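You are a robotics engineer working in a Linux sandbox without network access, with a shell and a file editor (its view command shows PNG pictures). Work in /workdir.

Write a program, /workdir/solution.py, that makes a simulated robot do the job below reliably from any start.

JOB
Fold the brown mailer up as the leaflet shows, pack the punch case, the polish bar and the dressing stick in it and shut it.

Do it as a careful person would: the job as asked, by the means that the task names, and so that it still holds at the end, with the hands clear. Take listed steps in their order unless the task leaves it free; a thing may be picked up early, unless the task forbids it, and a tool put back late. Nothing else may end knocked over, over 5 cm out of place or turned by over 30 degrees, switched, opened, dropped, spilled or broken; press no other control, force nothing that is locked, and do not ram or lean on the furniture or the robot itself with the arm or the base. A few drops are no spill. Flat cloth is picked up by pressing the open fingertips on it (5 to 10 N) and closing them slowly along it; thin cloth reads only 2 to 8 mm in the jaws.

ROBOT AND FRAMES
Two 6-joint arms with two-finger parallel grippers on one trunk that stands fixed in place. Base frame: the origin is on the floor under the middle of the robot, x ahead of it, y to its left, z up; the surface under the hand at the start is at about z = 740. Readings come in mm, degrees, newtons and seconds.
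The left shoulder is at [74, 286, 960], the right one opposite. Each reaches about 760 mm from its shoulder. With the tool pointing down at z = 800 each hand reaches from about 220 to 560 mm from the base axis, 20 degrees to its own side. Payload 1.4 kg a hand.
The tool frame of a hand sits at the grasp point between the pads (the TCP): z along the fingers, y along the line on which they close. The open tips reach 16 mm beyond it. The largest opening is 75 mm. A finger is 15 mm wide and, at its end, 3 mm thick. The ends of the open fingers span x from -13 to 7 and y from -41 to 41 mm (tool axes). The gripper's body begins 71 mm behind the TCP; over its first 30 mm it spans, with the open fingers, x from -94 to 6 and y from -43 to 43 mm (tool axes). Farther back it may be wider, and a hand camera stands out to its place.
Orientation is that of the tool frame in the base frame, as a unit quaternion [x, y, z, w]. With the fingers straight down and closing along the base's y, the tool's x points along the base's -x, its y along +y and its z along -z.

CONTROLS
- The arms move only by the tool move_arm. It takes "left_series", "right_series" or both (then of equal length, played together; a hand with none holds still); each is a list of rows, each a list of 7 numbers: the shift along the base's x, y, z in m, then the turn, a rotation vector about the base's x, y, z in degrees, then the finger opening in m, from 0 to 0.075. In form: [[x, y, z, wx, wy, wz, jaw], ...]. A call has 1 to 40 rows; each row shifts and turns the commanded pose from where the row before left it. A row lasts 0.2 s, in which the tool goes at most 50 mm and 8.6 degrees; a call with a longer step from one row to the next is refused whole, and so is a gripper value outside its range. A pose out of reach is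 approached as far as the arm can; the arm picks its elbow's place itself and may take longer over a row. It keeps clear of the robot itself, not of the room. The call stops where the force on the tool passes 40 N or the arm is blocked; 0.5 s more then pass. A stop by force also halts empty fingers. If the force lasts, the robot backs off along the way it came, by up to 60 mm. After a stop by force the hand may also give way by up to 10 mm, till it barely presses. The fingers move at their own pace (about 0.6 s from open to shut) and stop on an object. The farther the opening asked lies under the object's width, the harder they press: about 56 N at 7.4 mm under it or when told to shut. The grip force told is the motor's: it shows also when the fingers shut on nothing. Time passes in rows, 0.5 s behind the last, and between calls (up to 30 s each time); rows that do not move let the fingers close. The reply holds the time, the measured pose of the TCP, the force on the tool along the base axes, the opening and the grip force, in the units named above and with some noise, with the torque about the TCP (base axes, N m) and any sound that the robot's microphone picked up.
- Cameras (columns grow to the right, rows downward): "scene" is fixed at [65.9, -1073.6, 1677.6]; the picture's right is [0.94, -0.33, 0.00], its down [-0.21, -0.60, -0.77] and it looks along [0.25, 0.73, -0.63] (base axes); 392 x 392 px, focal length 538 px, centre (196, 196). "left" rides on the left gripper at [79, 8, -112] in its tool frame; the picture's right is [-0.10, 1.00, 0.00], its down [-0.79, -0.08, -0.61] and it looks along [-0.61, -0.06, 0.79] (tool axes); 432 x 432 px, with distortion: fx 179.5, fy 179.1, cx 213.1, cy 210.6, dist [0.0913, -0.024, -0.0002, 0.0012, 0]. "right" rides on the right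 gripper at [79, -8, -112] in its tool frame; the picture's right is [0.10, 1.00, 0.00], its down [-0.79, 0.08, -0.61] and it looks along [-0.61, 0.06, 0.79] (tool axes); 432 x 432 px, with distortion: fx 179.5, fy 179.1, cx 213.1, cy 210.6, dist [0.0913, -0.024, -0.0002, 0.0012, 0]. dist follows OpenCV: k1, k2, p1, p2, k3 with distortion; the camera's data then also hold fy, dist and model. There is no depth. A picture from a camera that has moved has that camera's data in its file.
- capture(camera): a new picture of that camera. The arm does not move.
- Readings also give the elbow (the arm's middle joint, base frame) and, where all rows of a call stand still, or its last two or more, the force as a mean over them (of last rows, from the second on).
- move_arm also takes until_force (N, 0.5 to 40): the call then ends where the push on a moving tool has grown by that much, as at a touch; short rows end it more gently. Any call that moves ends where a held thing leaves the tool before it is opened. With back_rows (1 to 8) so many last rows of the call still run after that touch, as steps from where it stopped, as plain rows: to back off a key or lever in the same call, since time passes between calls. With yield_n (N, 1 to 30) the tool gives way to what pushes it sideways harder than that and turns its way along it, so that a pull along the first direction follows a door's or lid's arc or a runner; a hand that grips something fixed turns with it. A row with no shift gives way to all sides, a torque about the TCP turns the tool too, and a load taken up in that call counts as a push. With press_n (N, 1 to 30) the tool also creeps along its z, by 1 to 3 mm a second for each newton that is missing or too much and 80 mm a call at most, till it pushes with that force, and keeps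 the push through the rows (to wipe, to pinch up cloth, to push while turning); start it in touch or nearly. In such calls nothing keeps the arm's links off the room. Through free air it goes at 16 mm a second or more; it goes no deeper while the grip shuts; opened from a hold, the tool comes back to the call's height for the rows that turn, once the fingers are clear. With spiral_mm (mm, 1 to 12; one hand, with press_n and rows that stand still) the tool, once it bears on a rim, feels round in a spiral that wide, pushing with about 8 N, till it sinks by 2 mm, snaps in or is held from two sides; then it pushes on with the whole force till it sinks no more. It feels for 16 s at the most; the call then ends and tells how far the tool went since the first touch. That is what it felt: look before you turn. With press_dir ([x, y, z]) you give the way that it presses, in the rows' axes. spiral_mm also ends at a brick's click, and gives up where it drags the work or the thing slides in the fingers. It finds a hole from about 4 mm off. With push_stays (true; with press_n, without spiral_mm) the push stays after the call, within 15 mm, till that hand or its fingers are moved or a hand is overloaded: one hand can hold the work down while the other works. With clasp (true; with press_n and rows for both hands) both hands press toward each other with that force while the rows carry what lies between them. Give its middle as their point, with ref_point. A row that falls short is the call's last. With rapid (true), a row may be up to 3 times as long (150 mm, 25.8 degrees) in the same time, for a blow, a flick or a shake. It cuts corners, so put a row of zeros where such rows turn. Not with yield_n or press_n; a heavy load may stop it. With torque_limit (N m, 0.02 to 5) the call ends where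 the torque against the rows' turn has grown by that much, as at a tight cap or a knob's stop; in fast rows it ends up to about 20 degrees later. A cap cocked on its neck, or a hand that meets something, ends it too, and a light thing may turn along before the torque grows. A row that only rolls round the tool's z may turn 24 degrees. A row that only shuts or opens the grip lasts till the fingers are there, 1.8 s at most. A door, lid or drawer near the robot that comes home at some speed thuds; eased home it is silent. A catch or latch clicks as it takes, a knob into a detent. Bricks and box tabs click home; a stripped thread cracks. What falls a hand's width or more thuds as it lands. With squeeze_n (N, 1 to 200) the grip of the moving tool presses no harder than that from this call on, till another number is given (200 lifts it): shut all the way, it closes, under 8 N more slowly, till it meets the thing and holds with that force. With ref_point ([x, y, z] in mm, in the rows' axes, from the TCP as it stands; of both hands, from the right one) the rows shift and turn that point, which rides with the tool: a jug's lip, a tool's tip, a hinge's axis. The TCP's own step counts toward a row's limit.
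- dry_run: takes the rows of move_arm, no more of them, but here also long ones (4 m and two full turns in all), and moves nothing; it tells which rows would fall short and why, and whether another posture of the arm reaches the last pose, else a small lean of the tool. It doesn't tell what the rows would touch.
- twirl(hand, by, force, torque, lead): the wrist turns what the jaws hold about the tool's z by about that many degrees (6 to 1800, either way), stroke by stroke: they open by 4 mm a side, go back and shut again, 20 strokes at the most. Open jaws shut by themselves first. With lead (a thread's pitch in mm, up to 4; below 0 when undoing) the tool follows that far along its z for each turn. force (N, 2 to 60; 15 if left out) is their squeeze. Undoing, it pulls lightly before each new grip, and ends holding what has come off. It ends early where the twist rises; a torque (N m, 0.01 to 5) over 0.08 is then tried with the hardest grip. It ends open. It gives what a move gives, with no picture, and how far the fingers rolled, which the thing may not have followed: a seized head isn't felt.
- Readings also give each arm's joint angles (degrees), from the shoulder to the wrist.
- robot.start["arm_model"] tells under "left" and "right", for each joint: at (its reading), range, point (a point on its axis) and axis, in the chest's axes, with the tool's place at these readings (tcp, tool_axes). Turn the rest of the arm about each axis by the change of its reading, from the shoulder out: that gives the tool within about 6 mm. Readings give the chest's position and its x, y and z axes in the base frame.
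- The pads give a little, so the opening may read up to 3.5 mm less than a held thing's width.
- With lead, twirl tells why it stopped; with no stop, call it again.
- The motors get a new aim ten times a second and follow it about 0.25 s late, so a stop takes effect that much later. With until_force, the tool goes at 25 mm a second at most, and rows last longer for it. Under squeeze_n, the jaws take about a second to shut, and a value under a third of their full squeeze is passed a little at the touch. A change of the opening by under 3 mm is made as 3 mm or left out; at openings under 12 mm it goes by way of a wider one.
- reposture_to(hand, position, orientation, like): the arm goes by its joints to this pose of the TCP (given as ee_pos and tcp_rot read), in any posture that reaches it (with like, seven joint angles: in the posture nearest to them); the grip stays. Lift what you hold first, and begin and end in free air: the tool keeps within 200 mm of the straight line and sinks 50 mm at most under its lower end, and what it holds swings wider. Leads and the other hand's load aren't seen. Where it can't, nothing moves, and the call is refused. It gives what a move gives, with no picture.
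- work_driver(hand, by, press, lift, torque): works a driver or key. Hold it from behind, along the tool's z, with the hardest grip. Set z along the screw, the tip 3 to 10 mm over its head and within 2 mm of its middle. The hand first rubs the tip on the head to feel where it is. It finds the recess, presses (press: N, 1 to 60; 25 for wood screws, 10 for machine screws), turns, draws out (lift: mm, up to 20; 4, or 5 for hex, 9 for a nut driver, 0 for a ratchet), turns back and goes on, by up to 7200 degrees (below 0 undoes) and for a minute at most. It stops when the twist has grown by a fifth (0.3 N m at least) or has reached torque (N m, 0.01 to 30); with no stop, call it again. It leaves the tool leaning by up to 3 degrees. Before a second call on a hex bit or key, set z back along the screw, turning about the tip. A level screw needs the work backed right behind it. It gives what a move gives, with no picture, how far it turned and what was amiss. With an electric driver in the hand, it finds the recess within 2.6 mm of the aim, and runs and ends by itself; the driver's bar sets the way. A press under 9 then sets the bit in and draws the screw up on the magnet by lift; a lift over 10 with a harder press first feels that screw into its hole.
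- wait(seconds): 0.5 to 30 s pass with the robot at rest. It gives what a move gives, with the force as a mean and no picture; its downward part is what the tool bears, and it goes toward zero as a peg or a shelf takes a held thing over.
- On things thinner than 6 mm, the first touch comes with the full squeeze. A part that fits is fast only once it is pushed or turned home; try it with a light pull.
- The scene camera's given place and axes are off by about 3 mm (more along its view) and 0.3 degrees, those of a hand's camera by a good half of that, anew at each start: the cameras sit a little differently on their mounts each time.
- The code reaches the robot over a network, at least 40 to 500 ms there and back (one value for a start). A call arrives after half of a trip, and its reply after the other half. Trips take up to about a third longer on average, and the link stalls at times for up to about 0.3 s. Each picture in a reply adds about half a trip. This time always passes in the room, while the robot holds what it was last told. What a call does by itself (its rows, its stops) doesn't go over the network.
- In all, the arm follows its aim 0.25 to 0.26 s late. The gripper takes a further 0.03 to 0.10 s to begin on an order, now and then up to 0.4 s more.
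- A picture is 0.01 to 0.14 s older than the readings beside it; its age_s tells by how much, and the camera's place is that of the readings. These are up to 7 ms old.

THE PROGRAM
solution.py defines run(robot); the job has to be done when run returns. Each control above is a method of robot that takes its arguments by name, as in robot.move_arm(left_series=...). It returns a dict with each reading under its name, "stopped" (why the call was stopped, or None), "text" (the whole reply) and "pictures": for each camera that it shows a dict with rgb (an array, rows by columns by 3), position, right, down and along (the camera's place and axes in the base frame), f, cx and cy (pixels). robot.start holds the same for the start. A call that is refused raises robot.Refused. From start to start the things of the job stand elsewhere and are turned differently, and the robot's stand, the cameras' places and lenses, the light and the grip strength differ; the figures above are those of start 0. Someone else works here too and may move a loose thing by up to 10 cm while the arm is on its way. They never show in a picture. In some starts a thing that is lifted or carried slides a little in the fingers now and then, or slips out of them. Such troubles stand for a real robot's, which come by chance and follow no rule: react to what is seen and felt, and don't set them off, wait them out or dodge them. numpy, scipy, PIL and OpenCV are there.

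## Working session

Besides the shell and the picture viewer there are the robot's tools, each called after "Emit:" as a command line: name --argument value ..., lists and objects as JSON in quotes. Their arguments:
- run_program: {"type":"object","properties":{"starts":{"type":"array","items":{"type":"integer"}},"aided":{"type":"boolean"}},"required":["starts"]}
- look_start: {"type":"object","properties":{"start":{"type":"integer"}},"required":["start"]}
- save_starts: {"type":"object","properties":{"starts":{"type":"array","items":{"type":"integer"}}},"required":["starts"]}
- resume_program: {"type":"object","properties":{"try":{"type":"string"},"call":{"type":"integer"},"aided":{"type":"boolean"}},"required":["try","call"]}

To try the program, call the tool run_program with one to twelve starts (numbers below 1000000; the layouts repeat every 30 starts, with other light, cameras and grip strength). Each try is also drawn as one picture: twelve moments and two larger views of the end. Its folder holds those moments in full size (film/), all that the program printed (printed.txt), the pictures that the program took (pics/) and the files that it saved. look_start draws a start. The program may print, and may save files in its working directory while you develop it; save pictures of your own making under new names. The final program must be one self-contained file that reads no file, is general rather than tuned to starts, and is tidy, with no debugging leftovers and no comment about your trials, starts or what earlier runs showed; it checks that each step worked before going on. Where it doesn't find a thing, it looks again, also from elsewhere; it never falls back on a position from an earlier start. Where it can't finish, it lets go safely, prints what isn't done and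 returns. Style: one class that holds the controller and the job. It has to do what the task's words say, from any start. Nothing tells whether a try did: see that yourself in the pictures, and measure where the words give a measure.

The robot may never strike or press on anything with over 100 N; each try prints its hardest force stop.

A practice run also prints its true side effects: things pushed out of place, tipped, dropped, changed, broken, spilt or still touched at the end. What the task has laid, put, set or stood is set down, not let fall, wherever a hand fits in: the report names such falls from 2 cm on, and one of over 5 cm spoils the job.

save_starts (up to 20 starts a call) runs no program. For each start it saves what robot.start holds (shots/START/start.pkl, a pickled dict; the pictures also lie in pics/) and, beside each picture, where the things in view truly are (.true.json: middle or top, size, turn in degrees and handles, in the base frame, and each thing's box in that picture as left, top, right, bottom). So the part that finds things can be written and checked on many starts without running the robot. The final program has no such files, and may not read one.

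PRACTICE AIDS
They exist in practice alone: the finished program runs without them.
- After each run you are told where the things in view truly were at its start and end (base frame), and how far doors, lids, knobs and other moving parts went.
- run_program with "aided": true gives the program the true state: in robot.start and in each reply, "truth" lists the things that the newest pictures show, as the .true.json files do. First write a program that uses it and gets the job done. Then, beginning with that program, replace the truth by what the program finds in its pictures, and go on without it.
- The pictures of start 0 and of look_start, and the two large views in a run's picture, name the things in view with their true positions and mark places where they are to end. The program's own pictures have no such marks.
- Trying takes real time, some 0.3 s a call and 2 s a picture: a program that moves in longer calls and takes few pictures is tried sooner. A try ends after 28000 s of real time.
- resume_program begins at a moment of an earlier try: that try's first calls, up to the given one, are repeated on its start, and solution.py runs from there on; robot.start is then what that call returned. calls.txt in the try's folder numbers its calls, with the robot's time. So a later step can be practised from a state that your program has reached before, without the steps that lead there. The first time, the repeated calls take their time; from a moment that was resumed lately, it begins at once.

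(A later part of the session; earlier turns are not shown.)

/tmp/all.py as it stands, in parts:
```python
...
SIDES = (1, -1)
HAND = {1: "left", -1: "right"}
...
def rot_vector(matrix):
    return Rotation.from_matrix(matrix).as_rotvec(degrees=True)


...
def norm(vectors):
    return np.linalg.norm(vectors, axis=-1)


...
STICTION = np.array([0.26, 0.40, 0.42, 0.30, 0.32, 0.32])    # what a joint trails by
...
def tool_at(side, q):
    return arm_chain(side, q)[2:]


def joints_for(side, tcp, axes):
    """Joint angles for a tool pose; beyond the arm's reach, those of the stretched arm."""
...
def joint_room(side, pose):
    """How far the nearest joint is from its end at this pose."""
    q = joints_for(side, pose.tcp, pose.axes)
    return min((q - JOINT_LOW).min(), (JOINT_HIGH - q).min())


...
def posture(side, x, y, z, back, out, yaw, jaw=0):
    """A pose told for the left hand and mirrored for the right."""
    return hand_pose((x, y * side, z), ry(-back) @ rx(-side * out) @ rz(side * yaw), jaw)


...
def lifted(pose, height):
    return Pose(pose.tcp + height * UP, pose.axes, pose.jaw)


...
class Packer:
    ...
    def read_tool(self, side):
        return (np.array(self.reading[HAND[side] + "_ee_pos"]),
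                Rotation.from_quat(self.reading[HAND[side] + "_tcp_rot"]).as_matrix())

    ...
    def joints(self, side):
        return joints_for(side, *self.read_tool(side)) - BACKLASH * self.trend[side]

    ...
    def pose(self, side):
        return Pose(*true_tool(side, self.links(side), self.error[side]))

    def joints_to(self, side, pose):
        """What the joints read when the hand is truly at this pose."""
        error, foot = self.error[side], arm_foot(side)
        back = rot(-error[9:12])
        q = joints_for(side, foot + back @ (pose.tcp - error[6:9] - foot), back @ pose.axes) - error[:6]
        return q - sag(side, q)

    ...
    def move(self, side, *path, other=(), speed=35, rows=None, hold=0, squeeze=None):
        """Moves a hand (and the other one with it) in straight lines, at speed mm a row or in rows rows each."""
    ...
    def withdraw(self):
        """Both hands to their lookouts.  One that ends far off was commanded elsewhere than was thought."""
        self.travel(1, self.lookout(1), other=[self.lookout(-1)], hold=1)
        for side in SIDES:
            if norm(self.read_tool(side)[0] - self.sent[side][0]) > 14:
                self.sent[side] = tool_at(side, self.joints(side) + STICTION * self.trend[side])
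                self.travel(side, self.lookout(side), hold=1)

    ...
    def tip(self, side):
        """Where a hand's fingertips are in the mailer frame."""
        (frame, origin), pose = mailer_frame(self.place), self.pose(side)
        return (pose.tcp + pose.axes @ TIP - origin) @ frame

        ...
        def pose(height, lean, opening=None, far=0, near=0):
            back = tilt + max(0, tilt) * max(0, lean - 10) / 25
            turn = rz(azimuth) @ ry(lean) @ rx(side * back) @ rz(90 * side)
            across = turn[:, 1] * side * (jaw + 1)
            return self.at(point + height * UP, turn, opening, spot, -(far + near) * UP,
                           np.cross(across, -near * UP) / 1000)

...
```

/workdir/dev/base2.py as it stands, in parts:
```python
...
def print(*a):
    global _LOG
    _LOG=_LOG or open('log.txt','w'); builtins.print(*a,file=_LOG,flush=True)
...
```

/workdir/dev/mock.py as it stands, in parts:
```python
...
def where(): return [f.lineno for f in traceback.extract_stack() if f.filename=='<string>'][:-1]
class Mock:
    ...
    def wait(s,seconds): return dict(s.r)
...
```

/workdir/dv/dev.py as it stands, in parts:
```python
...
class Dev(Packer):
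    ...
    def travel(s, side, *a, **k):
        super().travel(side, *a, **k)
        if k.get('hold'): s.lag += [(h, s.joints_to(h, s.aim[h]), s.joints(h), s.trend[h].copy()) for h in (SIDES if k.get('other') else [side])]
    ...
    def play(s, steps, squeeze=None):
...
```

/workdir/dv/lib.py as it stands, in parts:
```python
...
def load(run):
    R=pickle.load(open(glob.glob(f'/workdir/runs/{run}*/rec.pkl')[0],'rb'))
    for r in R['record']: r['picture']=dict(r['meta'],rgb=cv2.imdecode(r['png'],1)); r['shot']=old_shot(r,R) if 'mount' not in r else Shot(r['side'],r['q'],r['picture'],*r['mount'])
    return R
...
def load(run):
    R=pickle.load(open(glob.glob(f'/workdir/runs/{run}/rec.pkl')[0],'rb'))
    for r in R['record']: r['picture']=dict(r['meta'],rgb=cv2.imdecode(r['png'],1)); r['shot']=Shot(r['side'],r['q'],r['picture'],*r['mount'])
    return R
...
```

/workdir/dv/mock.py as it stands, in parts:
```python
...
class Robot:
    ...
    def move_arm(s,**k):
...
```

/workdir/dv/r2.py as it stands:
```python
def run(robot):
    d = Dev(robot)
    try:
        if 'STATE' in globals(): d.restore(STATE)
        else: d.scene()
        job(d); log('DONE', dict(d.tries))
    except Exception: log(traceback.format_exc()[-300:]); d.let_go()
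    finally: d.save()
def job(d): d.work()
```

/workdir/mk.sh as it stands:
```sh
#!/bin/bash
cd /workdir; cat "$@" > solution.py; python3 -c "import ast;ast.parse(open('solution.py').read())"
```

Emit:
resume_program --try "089_start1" --call 306 --aided true

```text
start 1: the program ran to its end; ended at 512 s after 29 calls; force stops 1, the hardest at 40 N; side effects: none; picture: runs/093_start1/film.png
truly, at the start (base frame, mm): brown mailer middle [345.0, 160.0, 741.0], turned -102.0 degrees; punch case middle [586.0, 430.0, 748.0], turned 37.0 degrees; brown mailer inside top [349.0, 159.0, 743.0], turned -102.0 degrees; polish bar middle [291.0, -225.0, 748.0], turned 131.0 degrees; dressing stick middle [383.0, -233.0, 748.0], turned 87.0 degrees; brown mailer right inner wall middle [303.0, -50.0, 741.0], turned to 0.0 degrees (shut 90.0, open 0.0); brown mailer right wall top middle [311.0, -12.0, 741.0], turned to 0.0 degrees (shut 90.0, open 0.0); brown mailer right outer wall middle [318.0, 27.0, 741.0], turned to -0.0 degrees (shut 90.0, open 0.0); brown mailer right front ear middle [229.0, 60.0, 741.0], turned to -0.0 degrees (shut 90.0, open 0.0); brown mailer left front ear middle [277.0, 297.0, 741.0], turned to -0.0 degrees (shut 90.0, open 0.0); brown mailer right back ear middle [413.0, 22.0, 741.0], turned to 0.0 degrees (shut 90.0, open 0.0); brown mailer left outer wall middle [372.0, 292.0, 741.0], turned to -0.0 degrees (shut 90.0, open 0.0); brown mailer front wall middle [252.0, 179.0, 741.0], turned to -0.0 degrees (shut 90.0, open 0.0); brown mailer left wall top middle [380.0, 331.0, 741.0], turned to 0.0 degrees (shut 90.0, open 0.0); brown mailer left back ear middle [462.0, 260.0, 741.0], turned to 0.0 degrees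 (shut 90.0, open 0.0); brown mailer left inner wall middle [388.0, 369.0, 741.0], turned to 0.0 degrees (shut 90.0, open 0.0)
truly, at the end (base frame, mm): brown mailer middle [352.0, 43.0, 741.0], turned -95.0 degrees; punch case middle [529.0, 413.0, 748.0], turned 37.0 degrees; brown mailer inside top [356.0, 42.0, 743.0], turned -95.0 degrees; polish bar middle [277.0, -342.0, 748.0], turned 132.0 degrees; dressing stick middle [497.0, -253.0, 748.0], turned 81.0 degrees; brown mailer left back ear middle [456.0, 156.0, 742.0], turned to -0.0 degrees (shut 90.0, open 0.0); brown mailer left outer wall middle [363.0, 177.0, 742.0], turned to 0.0 degrees (shut 90.0, open 0.0); brown mailer left wall top middle [366.0, 217.0, 742.0], turned to -0.1 degrees (shut 90.0, open 0.0); brown mailer left lid wing middle [550.0, 141.0, 742.0], turned to 1.3 degrees (shut 90.0, open 0.0); brown mailer left front ear middle [297.0, 169.0, 776.0], turned to -0.8 degrees (shut 90.0, open 0.0); brown mailer left inner wall middle [370.0, 256.0, 742.0], turned to 0.1 degrees (shut 90.0, open 0.0); brown mailer back wall middle [447.0, 35.0, 742.0], turned to 0.0 degrees (shut 90.0, open 0.0); brown mailer front wall middle [287.0, 48.0, 777.0], turned to 80.8 degrees (shut 90.0, open 0.0); brown mailer lid middle [541.0, 27.0, 742.0], turned to -0.0 degrees (shut 90.0, open 0.0); brown mailer tuck flap middle [631.0, 19.0, 742.0], turned to 0.4 degrees (shut 90.0, open 0.0); brown mailer right back ear middle [436.0, -86.0, 742.0], turned to 0.0 degrees (shut 90.0, open 0.0)
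truly, parts that move: brown mailer right inner wall turns from 90 (shut) to 0 (open) degrees: 0 at the start, 0 to 0.2 on the way, 0.2 at the end; brown mailer right wall top turns from 90 (shut) to 0 (open) degrees: 0 at the start, -0.1 to 0 on the way, 0 at the end; brown mailer right outer wall turns from 90 (shut) to 0 (open) degrees: -0 at the start, -0 to -0 on the way, 0 at the end; brown mailer right front ear turns from 90 (shut) to 0 (open) degrees: -0 at the start, -0.9 to -0 on the way, -0.9 at the end; brown mailer left front ear turns from 90 (shut) to 0 (open) degrees: -0 at the start, -0.8 to -0 on the way, -0.8 at the end; brown mailer right back ear turns from 90 (shut) to 0 (open) degrees: 0 at the start, 0 to 0.1 on the way, 0 at the end; brown mailer left outer wall turns from 90 (shut) to 0 (open) degrees: -0 at the start, -0 to 0.4 on the way, 0 at the end; brown mailer front wall turns from 90 (shut) to 0 (open) degrees: -0 at the start, -0 to 81.8 on the way, 80.8 at the end
```

```bash
cd /workdir && grep -v '^   >' runs/093_start1/log.txt | cut -c1-150
```

```text
(-2.6, 1, 17, 12, 0, 6, -3) j59.5/11 b0.2 x1 F14 | j59.5/10 b3.5 x1 F15 | j44.5/0 b0.0 x2 F10 | j44.5/0 b0.0 x2 F12
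   !! 331 ['stopped in row 2 (left hand): the force on the tool passed its limit at 40 N (the readings are from after the ']
^^^^^^
  File "solution.py", line 680, in play
    raise RuntimeError(f"the arm was stopped: {stopped}")
RuntimeError: the arm was stopped: stopped in row 2 (left hand): the force on the tool passed its limit at 40 N (the readings are from after the stop)
```

```bash
cd /workdir && cut -c1-110 runs/093_start1/moves.txt; python3 - <<'E'
exec(open('dv/lib.py').read())
R=load('089_start1'); import pickle
d,_=pickle.loads(R['states'][306]); print(d['error'][1], d['error'][-1])
for run in ('089_start4','089_start13','089_start23'): print(load(run)['error'][1], load(run)['error'][-1])
E
```

```text
307 job:1603 l at[90 117 90] e[8.3 -2.5 0.7] r[0 1 0] F[7 -2 0] j74.7/0
308 trial:1593 l at[100 125 29] e[5.5 -1.9 0.2] r[0 1 0] F[-3 0 1] j69.7/0
310 trial:1594 l at[100 125 9] e[3.4 -1.7 -0.5] r[0 2 0] F[-7 2 2] j69.7/0
311 settle:723 l at[100 125 9] e[-2. 2.1 -5.7] r[0 1 0] F[3 -1 -1] j69.7/0
312 settle:723 l at[100 125 9] e[-2.6 1.7 -3. ] r[0 1 0] F[0 0 0] j69.7/0
313 settle:723 l at[100 125 9] e[0.8 0.5 0.8] r[0 0 0] F[-1 0 0] j69.7/0
314 settle:723 l at[100 125 9] e[2.4 -0.6 2.5] r[0 -1 0] F[3 0 0] j69.7/0
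315 trial:1595 l at[100 125 -1] e[1.4 -1.9 0.2] r[-1 -1 0] F[0 0 19] j69.8/0
316 trial:1596 l at[96 125 -1] e[2.2 -2. 0. ] r[-1 -1 0] F[-1 1 14] j59.5/11
317 trial:1597 l at[96 125 1] e[1.5 -1.7 0.5] r[-1 -1 0] F[3 -1 15] j59.5/10
318 trial:1598 l at[95 125 6] e[-3. 0.2 -0.7] r[-1 -1 0] F[4 -3 10] j44.5/0
319 trial:1599 l at[95 125 6] e[-3.3 -0.2 -0.8] r[-1 -1 0] F[1 0 12] j44.5/0
320 trial:1600 l at[100 125 2] e[3.2 2. 1.8] r[0 -1 0] F[0 0 -1] j74.6/0
321 trial:1593 l at[100 125 29] e[4. 0.8 1.3] r[0 -1 0] F[-1 0 -1] j69.6/0
323 trial:1594 l at[100 125 9] e[2.9 0.8 1.4] r[0 -1 0] F[-4 2 1] j69.6/0
324 settle:723 l at[100 125 9] e[0.7 1.5 -0.7] r[0 0 0] F[-8 3 2] j69.6/0
325 settle:723 l at[100 125 9] e[0.2 0.9 -0.6] r[0 0 0] F[-3 1 0] j69.6/0
326 trial:1595 l at[100 125 -1] e[-1.3 0.8 0. ] r[0 0 1] F[-4 0 18] j69.2/0
327 trial:1596 l at[96 125 -1] e[-0.3 -0.5 -0.2] r[0 0 1] F[6 -2 16] j62.8/10
328 trial:1597 l at[96 125 1] e[-1.6 -0.2 0.1] r[0 0 1] F[9 -1 15] j62.8/10
329 trial:1598 l at[95 125 6] e[-3. 0.2 0.6] r[-1 0 0] F[8 -1 12] j62.8/10
330 trial:1599 l at[95 125 6] e[-3.3 0.4 0.4] r[-1 0 0] F[6 -1 14] j62.8/10
331 trial:1600 l at[100 125 2] e[-6.3 -0.6 4.9] r[-1 -11 0] F[1 0 1] j44.7/0
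332 grip:726 l at[94 124 7] e[5.6 -2.2 2.7] r[0 -1 0] F[2 -1 1] j69.6/0
333 let_go:1465 l at[77 121 96] e[-4.8 0.4 -3.1] r[0 1 0] F[2 0 -3] j69.7/0
334 grip:726 r at[30 -239 180] e[0. 0. 0.] r[0 0 0] F[0 0 0] j74.6/0
335 let_go:1465 r at[24 -291 253] e[0.3 0.4 1.1] r[0 0 0] F[-6 3 -3] j74.6/0
[ 0.1  0.5 -0.1 -0.4  0.2  0.1 -2.9  3.1 -0.6 -0.2 -1.1 -0.1  0.2 -1.6  3.1  0.  -0.1  0. ] [-0.1  0.5 -0.2  1.3 -1.   4.2  2.9 -3.1 -6.2  0.4 -1.1 -0.1  1.5  1.7 -1.5 -0.1  0.   0. ]
[-0.3  0.3 -0.4  3.3 -0.8 -1.1  9.7  1.3 -3.9 -0.1 -0.6  0.3  0.6 -0.6  0.7 -0.2 -0.1  0. ] [ 0.4  0.3  0.3 -2.8  1.1  1.1 -9.7 -1.3 -2.6  0.4 -1.4  0.4  0.1 -0.5 -0.  -0.1 -0.1  0. ]
[ 0.2 -0.2 -0.2 -1.8  1.5  1.7 -4.  -0.8 -1.8 -0.4 -0.7 -0.2 -1.7 -1.2  1.8 -0.1 -0.   0. ] [-0.1 -0.4 -0.1 -0.2  0.6 -0.8  4.   0.8 -4.5  0.2 -0.3 -0.1 -1.5 -1.2 -0.5  0.2  0.1  0. ]
[-0.1  0.5 -0.1 -0.9 -2.9  2.7 -3.   2.1 -1.5 -0.2 -1.   0.1 -0.9  1.1  2.9 -0.1 -0.1 -0.1] [-0.3  0.2  0.1  2.1  1.4 -1.   3.  -2.1 -4.   0.3 -0.8 -0.3 -0.1  2.3 -2.2 -0.  -0.1 -0.1]
```

```bash
cd /workdir && cat > v/st.py <<'E'
import re,sys,glob,numpy as np
for run in sorted(sum((glob.glob('runs/'+a) for a in sys.argv[1:]),[])):
    L=open(run+'/moves.txt').read().split('\n'); out=[]; seq=[]
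    for a,b in zip(L,L[1:]):
        e=lambda l:np.linalg.norm(np.array(re.search(r'e\[([^]]*)\]',l)[1].split(),float))
        if ' settle:' in b:
            if not seq: seq=[e(a)]; who=a.split()[1].split(':')[0][:5]+'.'+b.split()[2]
            seq.append(e(b))
        elif seq: out.append(who+' '+'/'.join('%.1f'%x for x in seq)); seq=[]
    print(run,' | '.join(out))
E
python3 v/st.py '089_start4' '089_start1' 089_start23 | cut -c1-1200
```

```text
runs/089_start1 slide.l 1.4/2.2/4.6/2.1/0.9 | slide.r 1.1/1.5/2.3/1.7/0.7 | slide.r 2.7/3.3/0.8 | slide.r 4.2/4.8/1.2/2.2/1.1 | slide.r 2.2/2.3/2.8/1.3/0.9 | pinch.l 2.8/3.4/1.4/1.2/0.2 | hold_.r 4.0/5.0/0.7 | hold_.l 10.1/3.2/1.2/0.4 | carry.l 8.7/2.0/1.6/2.1/1.4 | pinch.l 4.6/5.4/1.4/0.4 | pinch.l 5.3/5.4/2.2/2.3/4.8 | pinch.l 5.2/6.3/1.8/1.8/1.9 | carry.l 4.4/3.2/1.1 | pinch.l 4.1/5.4/1.6/1.2/1.4
runs/089_start23 slide.l 2.8/1.7/2.6/0.8 | slide.r 2.8/2.4/1.2/2.3/2.3 | slide.r 1.7/3.8/2.4/1.8/1.0 | pinch.r 3.4/2.7/1.2/1.1 | hold_.l 3.3/3.7/0.9 | hold_.r 6.3/3.8/1.1/0.4 | carry.r 2.3/1.3/1.4/0.7 | pinch.r 2.2/2.7/1.8/2.1/1.4 | carry.r 3.1/1.7/1.5/1.5/0.8 | hold_.r 3.1/2.9/1.3/2.7/3.2 | hold_.l 4.1/3.2/2.0/1.3/1.6 | pinch.r 3.7/3.6/1.5/1.0 | carry.r 5.0/2.6/0.7
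runs/089_start4 slide.r 4.4/3.1/3.1/1.3/2.0 | slide.r 3.3/1.6/2.6/4.8/1.3 | pinch.l 2.9/3.6/1.5/0.9 | hold_.r 1.7/2.1/2.4/3.5/0.9 | hold_.l 5.0/3.0/1.0 | carry.l 5.7/3.3/2.4/2.7/1.4 | pinch.l 4.4/6.1/1.1 | pinch.l 2.9/6.2/3.6/2.6/2.3 | carry.l 4.8/2.9/2.0/2.4/0.7 | hold_.r 2.1/2.9/2.0/1.3/3.4 | hold_.l 4.3/2.7/2.2/1.0 | pinch.r 6.5/1.6/1.7/2.0/0.4 | pinch.l 3.3/2.0/1.0 | pick.l 3.3/4.0/2.5/1.7/0.7 | pack.l 9.1/8.4/4.7/2.2/2.7 | pick.r 2.1/3.1/1.6/2.0/2.0 | pack.r 3.0/9.9/1.5/1.7/3.5 | pick.r 5.9/3.7/3.4/0.9 | pack.r 4.4/6.7/2.1/2.4/3.0 | take_.r 1.8/1.6/4.0/1.4/1.3 | take_.l 5.3/0.9 | hold_.l 2.2/5.0/1.6/1.4/2.0 | take_.r 3.2/5.3/2.1/1.3/1.3 | hold_.l 4.5/3.9/0.7
```

```bash
cd /workdir && cat > v/j.py <<'E'
def job(d):
    D=[]; rng=np.random.default_rng(0)
    def note(tag): D.append((tag,d.robot.t,{s:(joints_for(s,*d.sent[s]),joints_for(s,*d.read_tool(s))) for s in SIDES}))
    def send(q,tag,rows=1,hold=1):
        ser={}
        for s in SIDES:
            tcp,ax=tool_at(s,q); sh,tu=tcp-d.sent[s][0],rot_vector(ax@d.sent[s][1].T); d.sent[s]=tcp,ax
            n=max(rows,1+int(max(norm(sh)/40,norm(tu)/7)))
            ser[HAND[s]+'_series']=[[*sh/1000/n,*tu/n,0.075]]*n+[[0]*6+[0.075]]*hold
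        d.reading=d.robot.move_arm(**ser); note(tag)
    d.withdraw()
    for spec in [(455,180,800,0,0,-90),(330,170,790,25,30,30)]:
        q0=joints_for(1,*posture(1,*spec)[:2])
        send(q0-4,'far'); send(q0,'arrive',4)
        for t in (0,0,2,5):
            if t: d.reading=d.robot.wait(seconds=t); note('wait')
            else: send(q0,'again')
        for u in [.1,.2,.3,.4,.3,.2,.1,0,-.1,-.2,-.3,-.4,-.6,-.8,-1,-.7,-.4,-.1,.2,.5]: send(q0+u,'stair')
        for k in range(6): send(q0+3*(-1)**k*np.array([1,-1,1,-1,1,-1]),'big',2); send(q0,'back',(1,3,6)[k//2])
    pickle.dump(D,open('id.pkl','wb'))
E
./mk.sh src/*.py dv/dev.py dv/r2.py v/j.py
```

```text
(no output)
```

Emit:
run_program --starts '[1,23]' --aided true

```text
start 1: the program ran to its end; ended at 117 s after 78 calls; force stops 0; side effects: none; picture: runs/094_start1/film.png
truly, at the start (base frame, mm): brown mailer middle [345.0, 160.0, 741.0], turned -102.0 degrees; punch case middle [586.0, 430.0, 748.0], turned 37.0 degrees; brown mailer inside top [349.0, 159.0, 743.0], turned -102.0 degrees; polish bar middle [291.0, -225.0, 748.0], turned 131.0 degrees; dressing stick middle [383.0, -233.0, 748.0], turned 87.0 degrees; brown mailer right inner wall middle [303.0, -50.0, 741.0], turned to 0.0 degrees (shut 90.0, open 0.0); brown mailer right wall top middle [311.0, -12.0, 741.0], turned to 0.0 degrees (shut 90.0, open 0.0); brown mailer right outer wall middle [318.0, 27.0, 741.0], turned to -0.0 degrees (shut 90.0, open 0.0); brown mailer right front ear middle [229.0, 60.0, 741.0], turned to -0.0 degrees (shut 90.0, open 0.0); brown mailer left front ear middle [277.0, 297.0, 741.0], turned to -0.0 degrees (shut 90.0, open 0.0); brown mailer right back ear middle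 [413.0, 22.0, 741.0], turned to 0.0 degrees (shut 90.0, open 0.0); brown mailer left outer wall middle [372.0, 292.0, 741.0], turned to -0.0 degrees (shut 90.0, open 0.0); brown mailer front wall middle [252.0, 179.0, 741.0], turned to -0.0 degrees (shut 90.0, open 0.0); brown mailer left wall top middle [380.0, 331.0, 741.0], turned to 0.0 degrees (shut 90.0, open 0.0); brown mailer left back ear middle [462.0, 260.0, 741.0], turned to 0.0 degrees (shut 90.0, open 0.0); brown mailer left inner wall middle [388.0, 369.0, 741.0], turned to 0.0 degrees (shut 90.0, open 0.0)
truly, at the end (base frame, mm): brown mailer middle [345.0, 160.0, 741.0], turned -102.0 degrees; punch case middle [586.0, 430.0, 748.0], turned 37.0 degrees; brown mailer inside top [349.0, 159.0, 743.0], turned -102.0 degrees; polish bar middle [291.0, -225.0, 748.0], turned 131.0 degrees; dressing stick middle [383.0, -233.0, 748.0], turned 87.0 degrees; brown mailer front wall middle [252.0, 179.0, 741.0], turned to -0.0 degrees (shut 90.0, open 0.0); brown mailer back wall middle [439.0, 141.0, 741.0], turned to -0.0 degrees (shut 90.0, open 0.0); brown mailer left outer wall middle [372.0, 292.0, 741.0], turned to -0.0 degrees (shut 90.0, open 0.0); brown mailer left front ear middle [277.0, 297.0, 741.0], turned to -0.0 degrees (shut 90.0, open 0.0); brown mailer right inner wall middle [303.0, -50.0, 741.0], turned to 0.0 degrees (shut 90.0, open 0.0); brown mailer right front ear middle [229.0, 60.0, 741.0], turned to -0.0 degrees (shut 90.0, open 0.0); brown mailer right outer wall middle [318.0, 27.0, 741.0], turned to -0.0 degrees (shut 90.0, open 0.0); brown mailer left back ear middle [462.0, 260.0, 741.0], turned to 0.0 degrees (shut 90.0, open 0.0); brown mailer left wall top middle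 [380.0, 331.0, 741.0], turned to 0.0 degrees (shut 90.0, open 0.0); brown mailer right wall top middle [311.0, -12.0, 741.0], turned to 0.0 degrees (shut 90.0, open 0.0); brown mailer right back ear middle [413.0, 22.0, 741.0], turned to 0.0 degrees (shut 90.0, open 0.0)
truly, parts that move: brown mailer right inner wall turns from 90 (shut) to 0 (open) degrees: 0 at the start, 0 to 0 on the way, 0 at the end; brown mailer right wall top turns from 90 (shut) to 0 (open) degrees: 0 at the start, 0 to 0 on the way, 0 at the end; brown mailer right outer wall turns from 90 (shut) to 0 (open) degrees: -0 at the start, -0 to -0 on the way, -0 at the end; brown mailer right front ear turns from 90 (shut) to 0 (open) degrees: -0 at the start, -0 to -0 on the way, -0 at the end; brown mailer left front ear turns from 90 (shut) to 0 (open) degrees: -0 at the start, -0 to -0 on the way, -0 at the end; brown mailer right back ear turns from 90 (shut) to 0 (open) degrees: 0 at the start, 0 to 0 on the way, 0 at the end; brown mailer left outer wall turns from 90 (shut) to 0 (open) degrees: -0 at the start, -0 to -0 on the way, -0 at the end; brown mailer front wall turns from 90 (shut) to 0 (open) degrees: -0 at the start, -0 to -0 on the way, -0 at the end

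start 23: the program ran to its end; ended at 110 s after 78 calls; force stops 0; side effects: none; picture: runs/094_start23/film.png
truly, at the start (base frame, mm): brown mailer middle [328.0, 20.0, 741.0], turned -76.0 degrees; punch case middle [575.0, 348.0, 748.0], turned -52.0 degrees; brown mailer inside top [332.0, 21.0, 743.0], turned -76.0 degrees; polish bar middle [562.0, -131.0, 748.0], turned 6.0 degrees; dressing stick middle [358.0, -294.0, 748.0], turned -150.0 degrees; brown mailer right outer wall middle [360.0, -111.0, 741.0], turned to -0.0 degrees (shut 90.0, open 0.0); brown mailer right front ear middle [265.0, -120.0, 741.0], turned to -0.0 degrees (shut 90.0, open 0.0); brown mailer right wall top middle [369.0, -150.0, 741.0], turned to 0.0 degrees (shut 90.0, open 0.0); brown mailer right inner wall middle [378.0, -188.0, 741.0], turned to 0.0 degrees (shut 90.0, open 0.0); brown mailer left outer wall middle [296.0, 152.0, 741.0], turned to -0.0 degrees (shut 90.0, open 0.0); brown mailer left wall top middle [287.0, 190.0, 741.0], turned to 0.0 degrees (shut 90.0, open 0.0); brown mailer left inner wall middle [278.0, 228.0, 741.0], turned to 0.0 degrees (shut 90.0, open 0.0); brown mailer right back ear middle [448.0, -76.0, 741.0], turned to 0.0 degrees (shut 90.0, open 0.0); brown mailer front wall middle [235.0, -2.0, 741.0], turned to -0.0 degrees (shut 90.0, open 0.0); brown mailer left front ear middle [208.0, 116.0, 741.0], turned to -0.0 degrees (shut 90.0, open 0.0); brown mailer left back ear middle [391.0, 160.0, 741.0], turned to 0.0 degrees (shut 90.0, open 0.0)
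truly, at the end (base frame, mm): brown mailer middle [328.0, 20.0, 741.0], turned -76.0 degrees; punch case middle [575.0, 348.0, 748.0], turned -52.0 degrees; brown mailer inside top [332.0, 21.0, 743.0], turned -76.0 degrees; polish bar middle [562.0, -131.0, 748.0], turned 6.0 degrees; dressing stick middle [358.0, -294.0, 748.0], turned -150.0 degrees; brown mailer right wall top middle [369.0, -150.0, 741.0], turned to 0.0 degrees (shut 90.0, open 0.0); brown mailer left wall top middle [287.0, 190.0, 741.0], turned to 0.0 degrees (shut 90.0, open 0.0); brown mailer right inner wall middle [378.0, -188.0, 741.0], turned to 0.0 degrees (shut 90.0, open 0.0); brown mailer left outer wall middle [296.0, 152.0, 741.0], turned to -0.0 degrees (shut 90.0, open 0.0); brown mailer right outer wall middle [360.0, -111.0, 741.0], turned to -0.0 degrees (shut 90.0, open 0.0); brown mailer left inner wall middle [278.0, 228.0, 741.0], turned to 0.0 degrees (shut 90.0, open 0.0); brown mailer right front ear middle [265.0, -120.0, 741.0], turned to -0.0 degrees (shut 90.0, open 0.0); brown mailer left back ear middle [391.0, 160.0, 741.0], turned to 0.0 degrees (shut 90.0, open 0.0); brown mailer left front ear middle [208.0, 116.0, 741.0], turned to -0.0 degrees (shut 90.0, open 0.0); brown mailer right back ear middle [448.0, -76.0, 741.0], turned to 0.0 degrees (shut 90.0, open 0.0); brown mailer left lid wing middle [485.0, 176.0, 741.0], turned to 0.0 degrees (shut 90.0, open 0.0)
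truly, parts that move: brown mailer right outer wall turns from 90 (shut) to 0 (open) degrees: -0 at the start, -0 to -0 on the way, -0 at the end; brown mailer right front ear turns from 90 (shut) to 0 (open) degrees: -0 at the start, -0 to -0 on the way, -0 at the end; brown mailer right wall top turns from 90 (shut) to 0 (open) degrees: 0 at the start, 0 to 0 on the way, 0 at the end; brown mailer right inner wall turns from 90 (shut) to 0 (open) degrees: 0 at the start, 0 to 0 on the way, 0 at the end; brown mailer left outer wall turns from 90 (shut) to 0 (open) degrees: -0 at the start, -0 to -0 on the way, -0 at the end; brown mailer left wall top turns from 90 (shut) to 0 (open) degrees: 0 at the start, 0 to 0 on the way, 0 at the end; brown mailer left inner wall turns from 90 (shut) to 0 (open) degrees: 0 at the start, 0 to 0 on the way, 0 at the end; brown mailer right back ear turns from 90 (shut) to 0 (open) degrees: 0 at the start, 0 to 0 on the way, 0 at the end
```

```bash
cd /workdir && cat > v/t.py <<'E'
import pickle,numpy as np
np.set_printoptions(precision=2,suppress=True,linewidth=200,floatmode='fixed',sign=' ')
D=pickle.load(open('runs/094_start1/id.pkl','rb')); q0=D[1][2][1][0]
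for tag,t,d in D[:38]: print(tag.ljust(6),'%5.1f'%t,'%5.2f'%(d[1][0]-q0)[0],d[1][1]-q0,d[-1][1]-q0)
E
python3 v/t.py
```

```text
far      6.4 -4.00 [-4.07 -4.77 -3.97 -3.60 -4.36 -3.68] [-4.15 -4.55 -4.00 -3.73 -4.21 -3.70]
arrive   8.1  0.00 [-0.11 -0.75  0.02  0.14 -0.37 -0.02] [-0.12 -0.73 -0.01 -0.04 -0.20 -0.12]
again    9.3  0.00 [-0.10 -0.76  0.06  0.10 -0.37 -0.02] [-0.11 -0.75  0.03 -0.07 -0.20 -0.11]
again   10.4  0.00 [-0.10 -0.76  0.06  0.10 -0.37 -0.02] [-0.11 -0.76  0.08 -0.11 -0.20 -0.11]
wait    13.1  0.00 [-0.13 -0.71 -0.02  0.18 -0.48 -0.05] [-0.10 -0.79  0.16 -0.16 -0.20 -0.26]
wait    18.7  0.00 [-0.12 -0.73  0.07  0.11 -0.48 -0.04] [-0.07 -0.71  0.09 -0.06 -0.16 -0.23]
stair   19.9  0.10 [ 0.08 -0.55  0.24  0.00 -0.13  0.08] [-0.03 -0.45  0.16  0.13 -0.19 -0.11]
stair   21.0  0.20 [ 0.14 -0.45  0.56 -0.06 -0.11  0.14] [ 0.26 -0.21  0.38  0.22  0.28  0.09]
stair   22.2  0.30 [ 0.19 -0.07  0.42  0.32  0.16  0.20] [ 0.26 -0.02  0.31  0.24  0.22  0.18]
stair   23.3  0.40 [ 0.29 -0.04  0.40  0.32  0.15  0.29] [ 0.36  0.15  0.36  0.75  0.27  0.20]
stair   24.4  0.30 [ 0.27 -0.05  0.44  0.29  0.15  0.27] [ 0.25  0.15  0.33  0.46  0.14  0.17]
stair   25.5  0.20 [ 0.26 -0.03  0.40  0.30  0.16  0.26] [ 0.22  0.17  0.20  0.56  0.14  0.14]
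stair   26.6  0.10 [ 0.18 -0.08  0.05  0.39  0.02  0.34] [ 0.13  0.12  0.10  0.47  0.16  0.13]
stair   27.8  0.00 [-0.05 -0.18  0.09  0.12 -0.11  0.11] [ 0.13  0.14 -0.12  0.40  0.18  0.13]
stair   28.9 -0.10 [-0.03 -0.04 -0.44  0.26 -0.09  0.05] [ 0.03  0.17 -0.14  0.03  0.15  0.19]
stair   30.0 -0.20 [-0.03 -0.09 -0.34  0.07 -0.03  0.05] [-0.06 -0.05  0.01 -0.47  0.04 -0.06]
stair   31.1 -0.30 [-0.14 -0.13 -0.48  0.03 -0.12 -0.06] [ 0.01 -0.02 -0.06 -0.37  0.19  0.01]
stair   32.3 -0.40 [-0.27 -0.10 -0.64  0.17 -0.12 -0.11] [-0.33 -0.21 -0.20 -0.48 -0.25 -0.33]
stair   33.4 -0.60 [-0.48 -0.19 -0.57 -0.20 -0.40 -0.32] [-0.49 -0.29 -0.24 -0.61 -0.24 -0.33]
stair   34.5 -0.80 [-0.51 -0.22 -0.72 -0.36 -0.44 -0.67] [-0.54 -0.44 -0.72 -0.60 -0.25 -0.37]
stair   35.7 -1.00 [-0.72 -0.65 -0.55 -0.88 -0.65 -0.87] [-0.85 -0.46 -1.11 -0.58 -0.81 -0.92]
stair   36.8 -0.70 [-0.66 -0.53 -0.74 -0.66 -0.71 -0.81] [-0.75 -0.66 -0.64 -0.85 -0.81 -0.90]
stair   37.9 -0.40 [-0.49 -0.50 -0.72 -0.00 -0.65 -0.65] [-0.62 -0.60 -0.36 -0.47 -0.74 -0.45]
stair   39.0 -0.10 [-0.16 -0.36 -0.32 -0.11 -0.20 -0.15] [-0.24 -0.43 -0.04 -0.10 -0.12 -0.16]
stair   40.2  0.20 [ 0.13  0.14 -0.44  0.45 -0.06  0.13] [-0.07 -0.04 -0.12  0.20 -0.11  0.09]
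stair   41.3  0.50 [ 0.34  0.23  0.04  0.55  0.09  0.34] [ 0.41  0.23  0.36  0.22  0.45  0.41]
big     42.6  3.00 [ 2.90 -2.58  2.73 -2.77  2.76 -2.68] [ 2.95 -2.55  2.59 -2.77  2.71 -2.79]
back    43.9  0.00 [ 0.06 -0.42  0.15  0.13  0.06 -0.35] [ 0.30 -0.44  0.19 -0.10  0.23 -0.19]
big     45.2 -3.00 [-2.69  2.36 -2.33  2.66 -2.61  2.93] [-2.88  2.42 -2.59  2.70 -2.80  2.82]
back    46.5  0.00 [-0.18  0.55 -0.71  0.65 -0.29  0.31] [-0.26  0.33 -0.26  0.36 -0.44  0.14]
big     47.9  3.00 [ 2.79 -2.71  2.93 -2.71  2.69 -2.78] [ 2.97 -2.69  2.80 -2.60  2.69 -2.92]
back    49.4  0.00 [ 0.08 -0.92  0.87 -0.36  0.08 -0.08] [ 0.24 -0.52  0.57 -0.39  0.23 -0.08]
big     50.7 -3.00 [-2.78  2.20 -2.34  2.73 -2.64  2.67] [-2.79  2.32 -2.47  2.67 -2.79  2.66]
back    52.4  0.00 [-0.15  0.56 -0.53  0.61 -0.35  0.33] [-0.13  0.47 -0.73  0.82 -0.14  0.20]
big     53.7  3.00 [ 2.74 -2.56  2.80 -2.73  2.69 -2.83] [ 2.98 -2.89  2.92 -2.70  2.87 -2.44]
back    55.8  0.00 [ 0.05 -0.41  0.11  0.04  0.02 -0.43] [ 0.19 -0.37  0.01  0.12  0.27 -0.22]
big     57.2 -3.00 [-2.89  2.32 -2.42  2.74 -2.75  2.56] [-2.68  2.62 -2.96  2.94 -2.40  3.02]
back    59.3  0.00 [-0.15  0.31 -0.13  0.21 -0.34  0.17] [-0.11  0.47 -0.41  0.54 -0.25  0.05]
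```

```bash
cd /workdir && cat > v/t.py <<'E'
exec(open('dv/lib.py').read())
np.set_printoptions(precision=2,floatmode='fixed',sign=' ')
for n in (1,23):
    D=pickle.load(open(f'runs/094_start{n}/id.pkl','rb'))
    for s in SIDES:
      for part in (D[:38],D[38:]):
        U=np.array([d[s][0] for _,_,d in part]); Q=np.array([d[s][1] for _,_,d in part])
        def model(w,j):
            x=Q[0,j]; out=[]
            for u in U[:,j]: x=np.clip(x,u-w,u+w); out.append(x)
            return np.array(out)
        W=[];B=[];E=[]
        for j in range(6):
            w=min(np.arange(0,1,.02),key=lambda w:np.std(Q[:,j]-model(w,j))); e=Q[:,j]-model(w,j); W.append(w);B.append(e.mean());E.append(e-e.mean())
        E=np.array(E).T; q0=U[1]; tip=lambda q:tool_at(s,q)[0]
        C=np.array([tip(q0+e)-tip(q0) for e in E]); st=np.array([t=='stair' for t,_,_ in part])
        print(n,s,'w',np.array(W),'b',np.array(B),'sd',E.std(0),'cart',C.std(0),'stair',C[st].std(0),'ac %.2f'%np.mean([np.corrcoef(E[st][1:,j],E[st][:-1,j])[0,1] for j in range(6)]))
E
python3 v/t.py
```

```text
1 1 w [ 0.12  0.52  0.18  0.18  0.28  0.18] b [ 0.01 -0.05  0.03  0.17 -0.05  0.04] sd [ 0.08  0.17  0.30  0.18  0.11  0.11] cart [ 1.20  0.58  0.97] stair [ 1.26  0.70  1.03] ac 0.42
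1 1 w [ 0.18  0.34  0.12  0.10  0.28  0.18] b [ 0.07 -0.49  0.12  0.29 -0.01  0.21] sd [ 0.11  0.19  0.13  0.25  0.13  0.17] cart [ 0.75  0.53  0.73] stair [ 0.86  0.43  0.66] ac 0.36
1 -1 w [ 0.16  0.42  0.14  0.16  0.26  0.18] b [ 0.04 -0.04  0.04  0.09  0.05  0.02] sd [ 0.08  0.17  0.21  0.21  0.12  0.11] cart [ 0.94  0.53  0.97] stair [ 1.18  0.50  0.64] ac 0.23
1 -1 w [ 0.16  0.20  0.16  0.22  0.28  0.22] b [ 0.23 -0.45  0.06  0.33  0.09  0.30] sd [ 0.12  0.22  0.17  0.30  0.14  0.15] cart [ 0.71  0.43  0.73] stair [ 0.90  0.42  0.68] ac 0.39
23 1 w [ 0.20  0.36  0.06  0.16  0.28  0.24] b [-0.01 -0.11  0.10  0.06 -0.01 -0.04] sd [ 0.09  0.20  0.28  0.24  0.11  0.15] cart [ 0.91  0.59  0.86] stair [ 0.75  0.44  0.67] ac 0.48
23 1 w [ 0.12  0.18  0.18  0.18  0.18  0.18] b [ 0.27 -0.48  0.17  0.16  0.16  0.37] sd [ 0.15  0.15  0.14  0.24  0.18  0.18] cart [ 0.83  0.46  0.53] stair [ 0.94  0.41  0.57] ac 0.25
23 -1 w [ 0.16  0.34  0.10  0.14  0.20  0.32] b [-0.06 -0.01 -0.10  0.18 -0.11 -0.02] sd [ 0.06  0.19  0.23  0.19  0.10  0.13] cart [ 0.78  0.53  0.85] stair [ 0.98  0.60  0.76] ac 0.14
23 -1 w [ 0.14  0.34  0.18  0.24  0.20  0.18] b [ 0.12 -0.42  0.17  0.14  0.02  0.27] sd [ 0.12  0.14  0.15  0.19  0.17  0.19] cart [ 0.90  0.41  0.63] stair [ 1.02  0.37  0.61] ac 0.31
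```

```bash
cd /workdir && cat > v/j.py <<'E'
def job(d):
    D=[]; rng=np.random.default_rng(int(d.robot.place[0])); S0=STICTION.copy(); S1=np.array([.17,.35,.2,.2,.25,.22])
    d.withdraw()
    for k in range(24):
        STICTION[:]=(S0,S1)[k%2]; pol={1:'ABCD'[(k//2)%4],-1:'ABCD'[(k//2+2)%4]}
        while True:
            spec=[rng.uniform(300,470),rng.uniform(130,260),rng.uniform(800,830),rng.uniform(-5,30),rng.uniform(-5,30),rng.uniform(-90,60)]
            if joint_room(1,posture(1,*spec))>8 and joints_for(1,*posture(1,*spec)[:2])[2]>45 and (spec[1]>200 or spec[5]>-30): break
        P={s:posture(s,*spec,75) for s in SIDES}; E={s:[] for s in SIDES}
        def note():
            for s in SIDES: E[s].append(np.r_[d.pose(s).tcp-d.aim[s].tcp,d.joints(s)-d.joints_to(s,d.aim[s]),d.trend[s]])
        d.travel(1,lifted(P[1],80),other=[lifted(P[-1],80)]); note()
        d.move(1,P[1],other=[P[-1]],speed=20); note()
        for it in range(4):
            steps={}
            for s in SIDES:
                miss=d.joints_to(s,d.aim[s])-d.joints(s); trend=np.where(abs(miss)>0.08,np.sign(miss),d.trend[s]); steps[s]=[P[s]]*2
                if pol[s]=='A': d.trim[s]+=0.9*miss+(0.1-STICTION)*(trend-d.trend[s]); d.trend[s]=trend
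                if pol[s]=='B': d.trim[s]+=0.6*miss
                if pol[s]=='C': d.trim[s]+=0.9*miss
                if pol[s]=='D': d.trim[s]+=0.7*miss; steps[s]=[lifted(P[s],h) for h in (6,6,3,0,0)]
            d.play(steps); note()
        d.move(1,lifted(P[1],-8),other=[lifted(P[-1],-8)],speed=4,hold=1); note()
        D+=[(k%2,pol[s],s,spec,np.array(E[s])) for s in SIDES]
    pickle.dump(D,open('id.pkl','wb'))
E
./mk.sh src/*.py dv/dev.py dv/r2.py v/j.py
```

```text
(no output)
```

Emit:
run_program --starts '[1,4]' --aided true

```text
start 1: the program ran to its end; ended at 274 s after 170 calls; force stops 0; side effects: none; picture: runs/095_start1/film.png
truly, at the start (base frame, mm): brown mailer middle [345.0, 160.0, 741.0], turned -102.0 degrees; punch case middle [586.0, 430.0, 748.0], turned 37.0 degrees; brown mailer inside top [349.0, 159.0, 743.0], turned -102.0 degrees; polish bar middle [291.0, -225.0, 748.0], turned 131.0 degrees; dressing stick middle [383.0, -233.0, 748.0], turned 87.0 degrees; brown mailer right inner wall middle [303.0, -50.0, 741.0], turned to 0.0 degrees (shut 90.0, open 0.0); brown mailer right wall top middle [311.0, -12.0, 741.0], turned to 0.0 degrees (shut 90.0, open 0.0); brown mailer right outer wall middle [318.0, 27.0, 741.0], turned to -0.0 degrees (shut 90.0, open 0.0); brown mailer right front ear middle [229.0, 60.0, 741.0], turned to -0.0 degrees (shut 90.0, open 0.0); brown mailer left front ear middle [277.0, 297.0, 741.0], turned to -0.0 degrees (shut 90.0, open 0.0); brown mailer right back ear middle [413.0, 22.0, 741.0], turned to 0.0 degrees (shut 90.0, open 0.0); brown mailer left outer wall middle [372.0, 292.0, 741.0], turned to -0.0 degrees (shut 90.0, open 0.0); brown mailer front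 wall middle [252.0, 179.0, 741.0], turned to -0.0 degrees (shut 90.0, open 0.0); brown mailer left wall top middle [380.0, 331.0, 741.0], turned to 0.0 degrees (shut 90.0, open 0.0); brown mailer left back ear middle [462.0, 260.0, 741.0], turned to 0.0 degrees (shut 90.0, open 0.0); brown mailer left inner wall middle [388.0, 369.0, 741.0], turned to 0.0 degrees (shut 90.0, open 0.0)
truly, at the end (base frame, mm): brown mailer middle [345.0, 160.0, 741.0], turned -102.0 degrees; punch case middle [586.0, 430.0, 748.0], turned 37.0 degrees; brown mailer inside top [349.0, 159.0, 743.0], turned -102.0 degrees; polish bar middle [291.0, -225.0, 748.0], turned 131.0 degrees; dressing stick middle [383.0, -233.0, 748.0], turned 87.0 degrees; brown mailer front wall middle [252.0, 179.0, 741.0], turned to -0.0 degrees (shut 90.0, open 0.0); brown mailer left outer wall middle [372.0, 292.0, 741.0], turned to -0.0 degrees (shut 90.0, open 0.0); brown mailer left front ear middle [277.0, 297.0, 741.0], turned to -0.0 degrees (shut 90.0, open 0.0); brown mailer back wall middle [439.0, 141.0, 741.0], turned to -0.0 degrees (shut 90.0, open 0.0); brown mailer left wall top middle [380.0, 331.0, 741.0], turned to 0.0 degrees (shut 90.0, open 0.0); brown mailer right inner wall middle [303.0, -50.0, 741.0], turned to 0.0 degrees (shut 90.0, open 0.0); brown mailer left back ear middle [462.0, 260.0, 741.0], turned to 0.0 degrees (shut 90.0, open 0.0); brown mailer right outer wall middle [318.0, 27.0, 741.0], turned to -0.0 degrees (shut 90.0, open 0.0); brown mailer right front ear middle [229.0, 60.0, 741.0], turned to -0.0 degrees (shut 90.0, open 0.0); brown mailer right wall top middle [311.0, -12.0, 741.0], turned to 0.0 degrees (shut 90.0, open 0.0); brown mailer left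 inner wall middle [388.0, 369.0, 741.0], turned to 0.0 degrees (shut 90.0, open 0.0)
truly, parts that move: brown mailer right inner wall turns from 90 (shut) to 0 (open) degrees: 0 at the start, 0 to 0 on the way, 0 at the end; brown mailer right wall top turns from 90 (shut) to 0 (open) degrees: 0 at the start, 0 to 0 on the way, 0 at the end; brown mailer right outer wall turns from 90 (shut) to 0 (open) degrees: -0 at the start, -0 to -0 on the way, -0 at the end; brown mailer right front ear turns from 90 (shut) to 0 (open) degrees: -0 at the start, -0 to -0 on the way, -0 at the end; brown mailer left front ear turns from 90 (shut) to 0 (open) degrees: -0 at the start, -0 to -0 on the way, -0 at the end; brown mailer right back ear turns from 90 (shut) to 0 (open) degrees: 0 at the start, 0 to 0 on the way, 0 at the end; brown mailer left outer wall turns from 90 (shut) to 0 (open) degrees: -0 at the start, -0 to -0 on the way, -0 at the end; brown mailer front wall turns from 90 (shut) to 0 (open) degrees: -0 at the start, -0 to -0 on the way, -0 at the end

start 4: the program ran to its end; ended at 248 s after 170 calls; force stops 0; side effects: none; picture: runs/095_start4/film.png
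truly, at the start (base frame, mm): brown mailer middle [308.0, -28.0, 741.0], turned -111.0 degrees; punch case middle [444.0, 386.0, 748.0], turned -177.0 degrees; brown mailer inside top [312.0, -29.0, 743.0], turned -111.0 degrees; polish bar middle [355.0, -327.0, 748.0], turned -23.0 degrees; dressing stick middle [588.0, -296.0, 748.0], turned -135.0 degrees; brown mailer left outer wall middle [356.0, 99.0, 741.0], turned to -0.0 degrees (shut 90.0, open 0.0); brown mailer left front ear middle [263.0, 120.0, 741.0], turned to -0.0 degrees (shut 90.0, open 0.0); brown mailer left wall top middle [370.0, 136.0, 741.0], turned to 0.0 degrees (shut 90.0, open 0.0); brown mailer left inner wall middle [384.0, 172.0, 741.0], turned to 0.0 degrees (shut 90.0, open 0.0); brown mailer right back ear middle [352.0, -175.0, 741.0], turned to 0.0 degrees (shut 90.0, open 0.0); brown mailer right wall top middle [245.0, -191.0, 741.0], turned to 0.0 degrees (shut 90.0, open 0.0); brown mailer right inner wall middle [231.0, -227.0, 741.0], turned to 0.0 degrees (shut 90.0, open 0.0); brown mailer right outer wall middle [260.0, -154.0, 741.0], turned to -0.0 degrees (shut 90.0, open 0.0); brown mailer left back ear middle [439.0, 52.0, 741.0], turned to 0.0 degrees (shut 90.0, open 0.0); brown mailer front wall middle [219.0, 7.0, 741.0], turned to -0.0 degrees (shut 90.0, open 0.0); brown mailer right lid wing middle [444.0, -202.0, 741.0], turned to 0.0 degrees (shut 90.0, open 0.0)
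truly, at the end (base frame, mm): brown mailer middle [308.0, -28.0, 741.0], turned -111.0 degrees; punch case middle [444.0, 386.0, 748.0], turned -177.0 degrees; brown mailer inside top [312.0, -29.0, 743.0], turned -111.0 degrees; polish bar middle [355.0, -327.0, 748.0], turned -23.0 degrees; dressing stick middle [588.0, -296.0, 748.0], turned -135.0 degrees; brown mailer right back ear middle [352.0, -175.0, 741.0], turned to 0.0 degrees (shut 90.0, open 0.0); brown mailer left wall top middle [370.0, 136.0, 741.0], turned to 0.0 degrees (shut 90.0, open 0.0); brown mailer left inner wall middle [384.0, 172.0, 741.0], turned to 0.0 degrees (shut 90.0, open 0.0); brown mailer left outer wall middle [356.0, 99.0, 741.0], turned to -0.0 degrees (shut 90.0, open 0.0); brown mailer right outer wall middle [260.0, -154.0, 741.0], turned to -0.0 degrees (shut 90.0, open 0.0); brown mailer left front ear middle [263.0, 120.0, 741.0], turned to -0.0 degrees (shut 90.0, open 0.0); brown mailer back wall middle [397.0, -62.0, 741.0], turned to -0.0 degrees (shut 90.0, open 0.0); brown mailer right wall top middle [245.0, -191.0, 741.0], turned to 0.0 degrees (shut 90.0, open 0.0); brown mailer right lid wing middle [444.0, -202.0, 741.0], turned to 0.0 degrees (shut 90.0, open 0.0); brown mailer left back ear middle [439.0, 52.0, 741.0], turned to 0.0 degrees (shut 90.0, open 0.0); brown mailer right inner wall middle [231.0, -227.0, 741.0], turned to 0.0 degrees (shut 90.0, open 0.0)
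truly, parts that move: brown mailer left outer wall turns from 90 (shut) to 0 (open) degrees: -0 at the start, -0 to -0 on the way, -0 at the end; brown mailer left front ear turns from 90 (shut) to 0 (open) degrees: -0 at the start, -0 to -0 on the way, -0 at the end; brown mailer left wall top turns from 90 (shut) to 0 (open) degrees: 0 at the start, 0 to 0 on the way, 0 at the end; brown mailer left inner wall turns from 90 (shut) to 0 (open) degrees: 0 at the start, 0 to 0 on the way, 0 at the end; brown mailer right back ear turns from 90 (shut) to 0 (open) degrees: 0 at the start, 0 to 0 on the way, 0 at the end; brown mailer right wall top turns from 90 (shut) to 0 (open) degrees: 0 at the start, 0 to 0 on the way, 0 at the end; brown mailer right inner wall turns from 90 (shut) to 0 (open) degrees: 0 at the start, 0 to 0 on the way, 0 at the end; brown mailer right outer wall turns from 90 (shut) to 0 (open) degrees: -0 at the start, -0 to -0 on the way, -0 at the end
```

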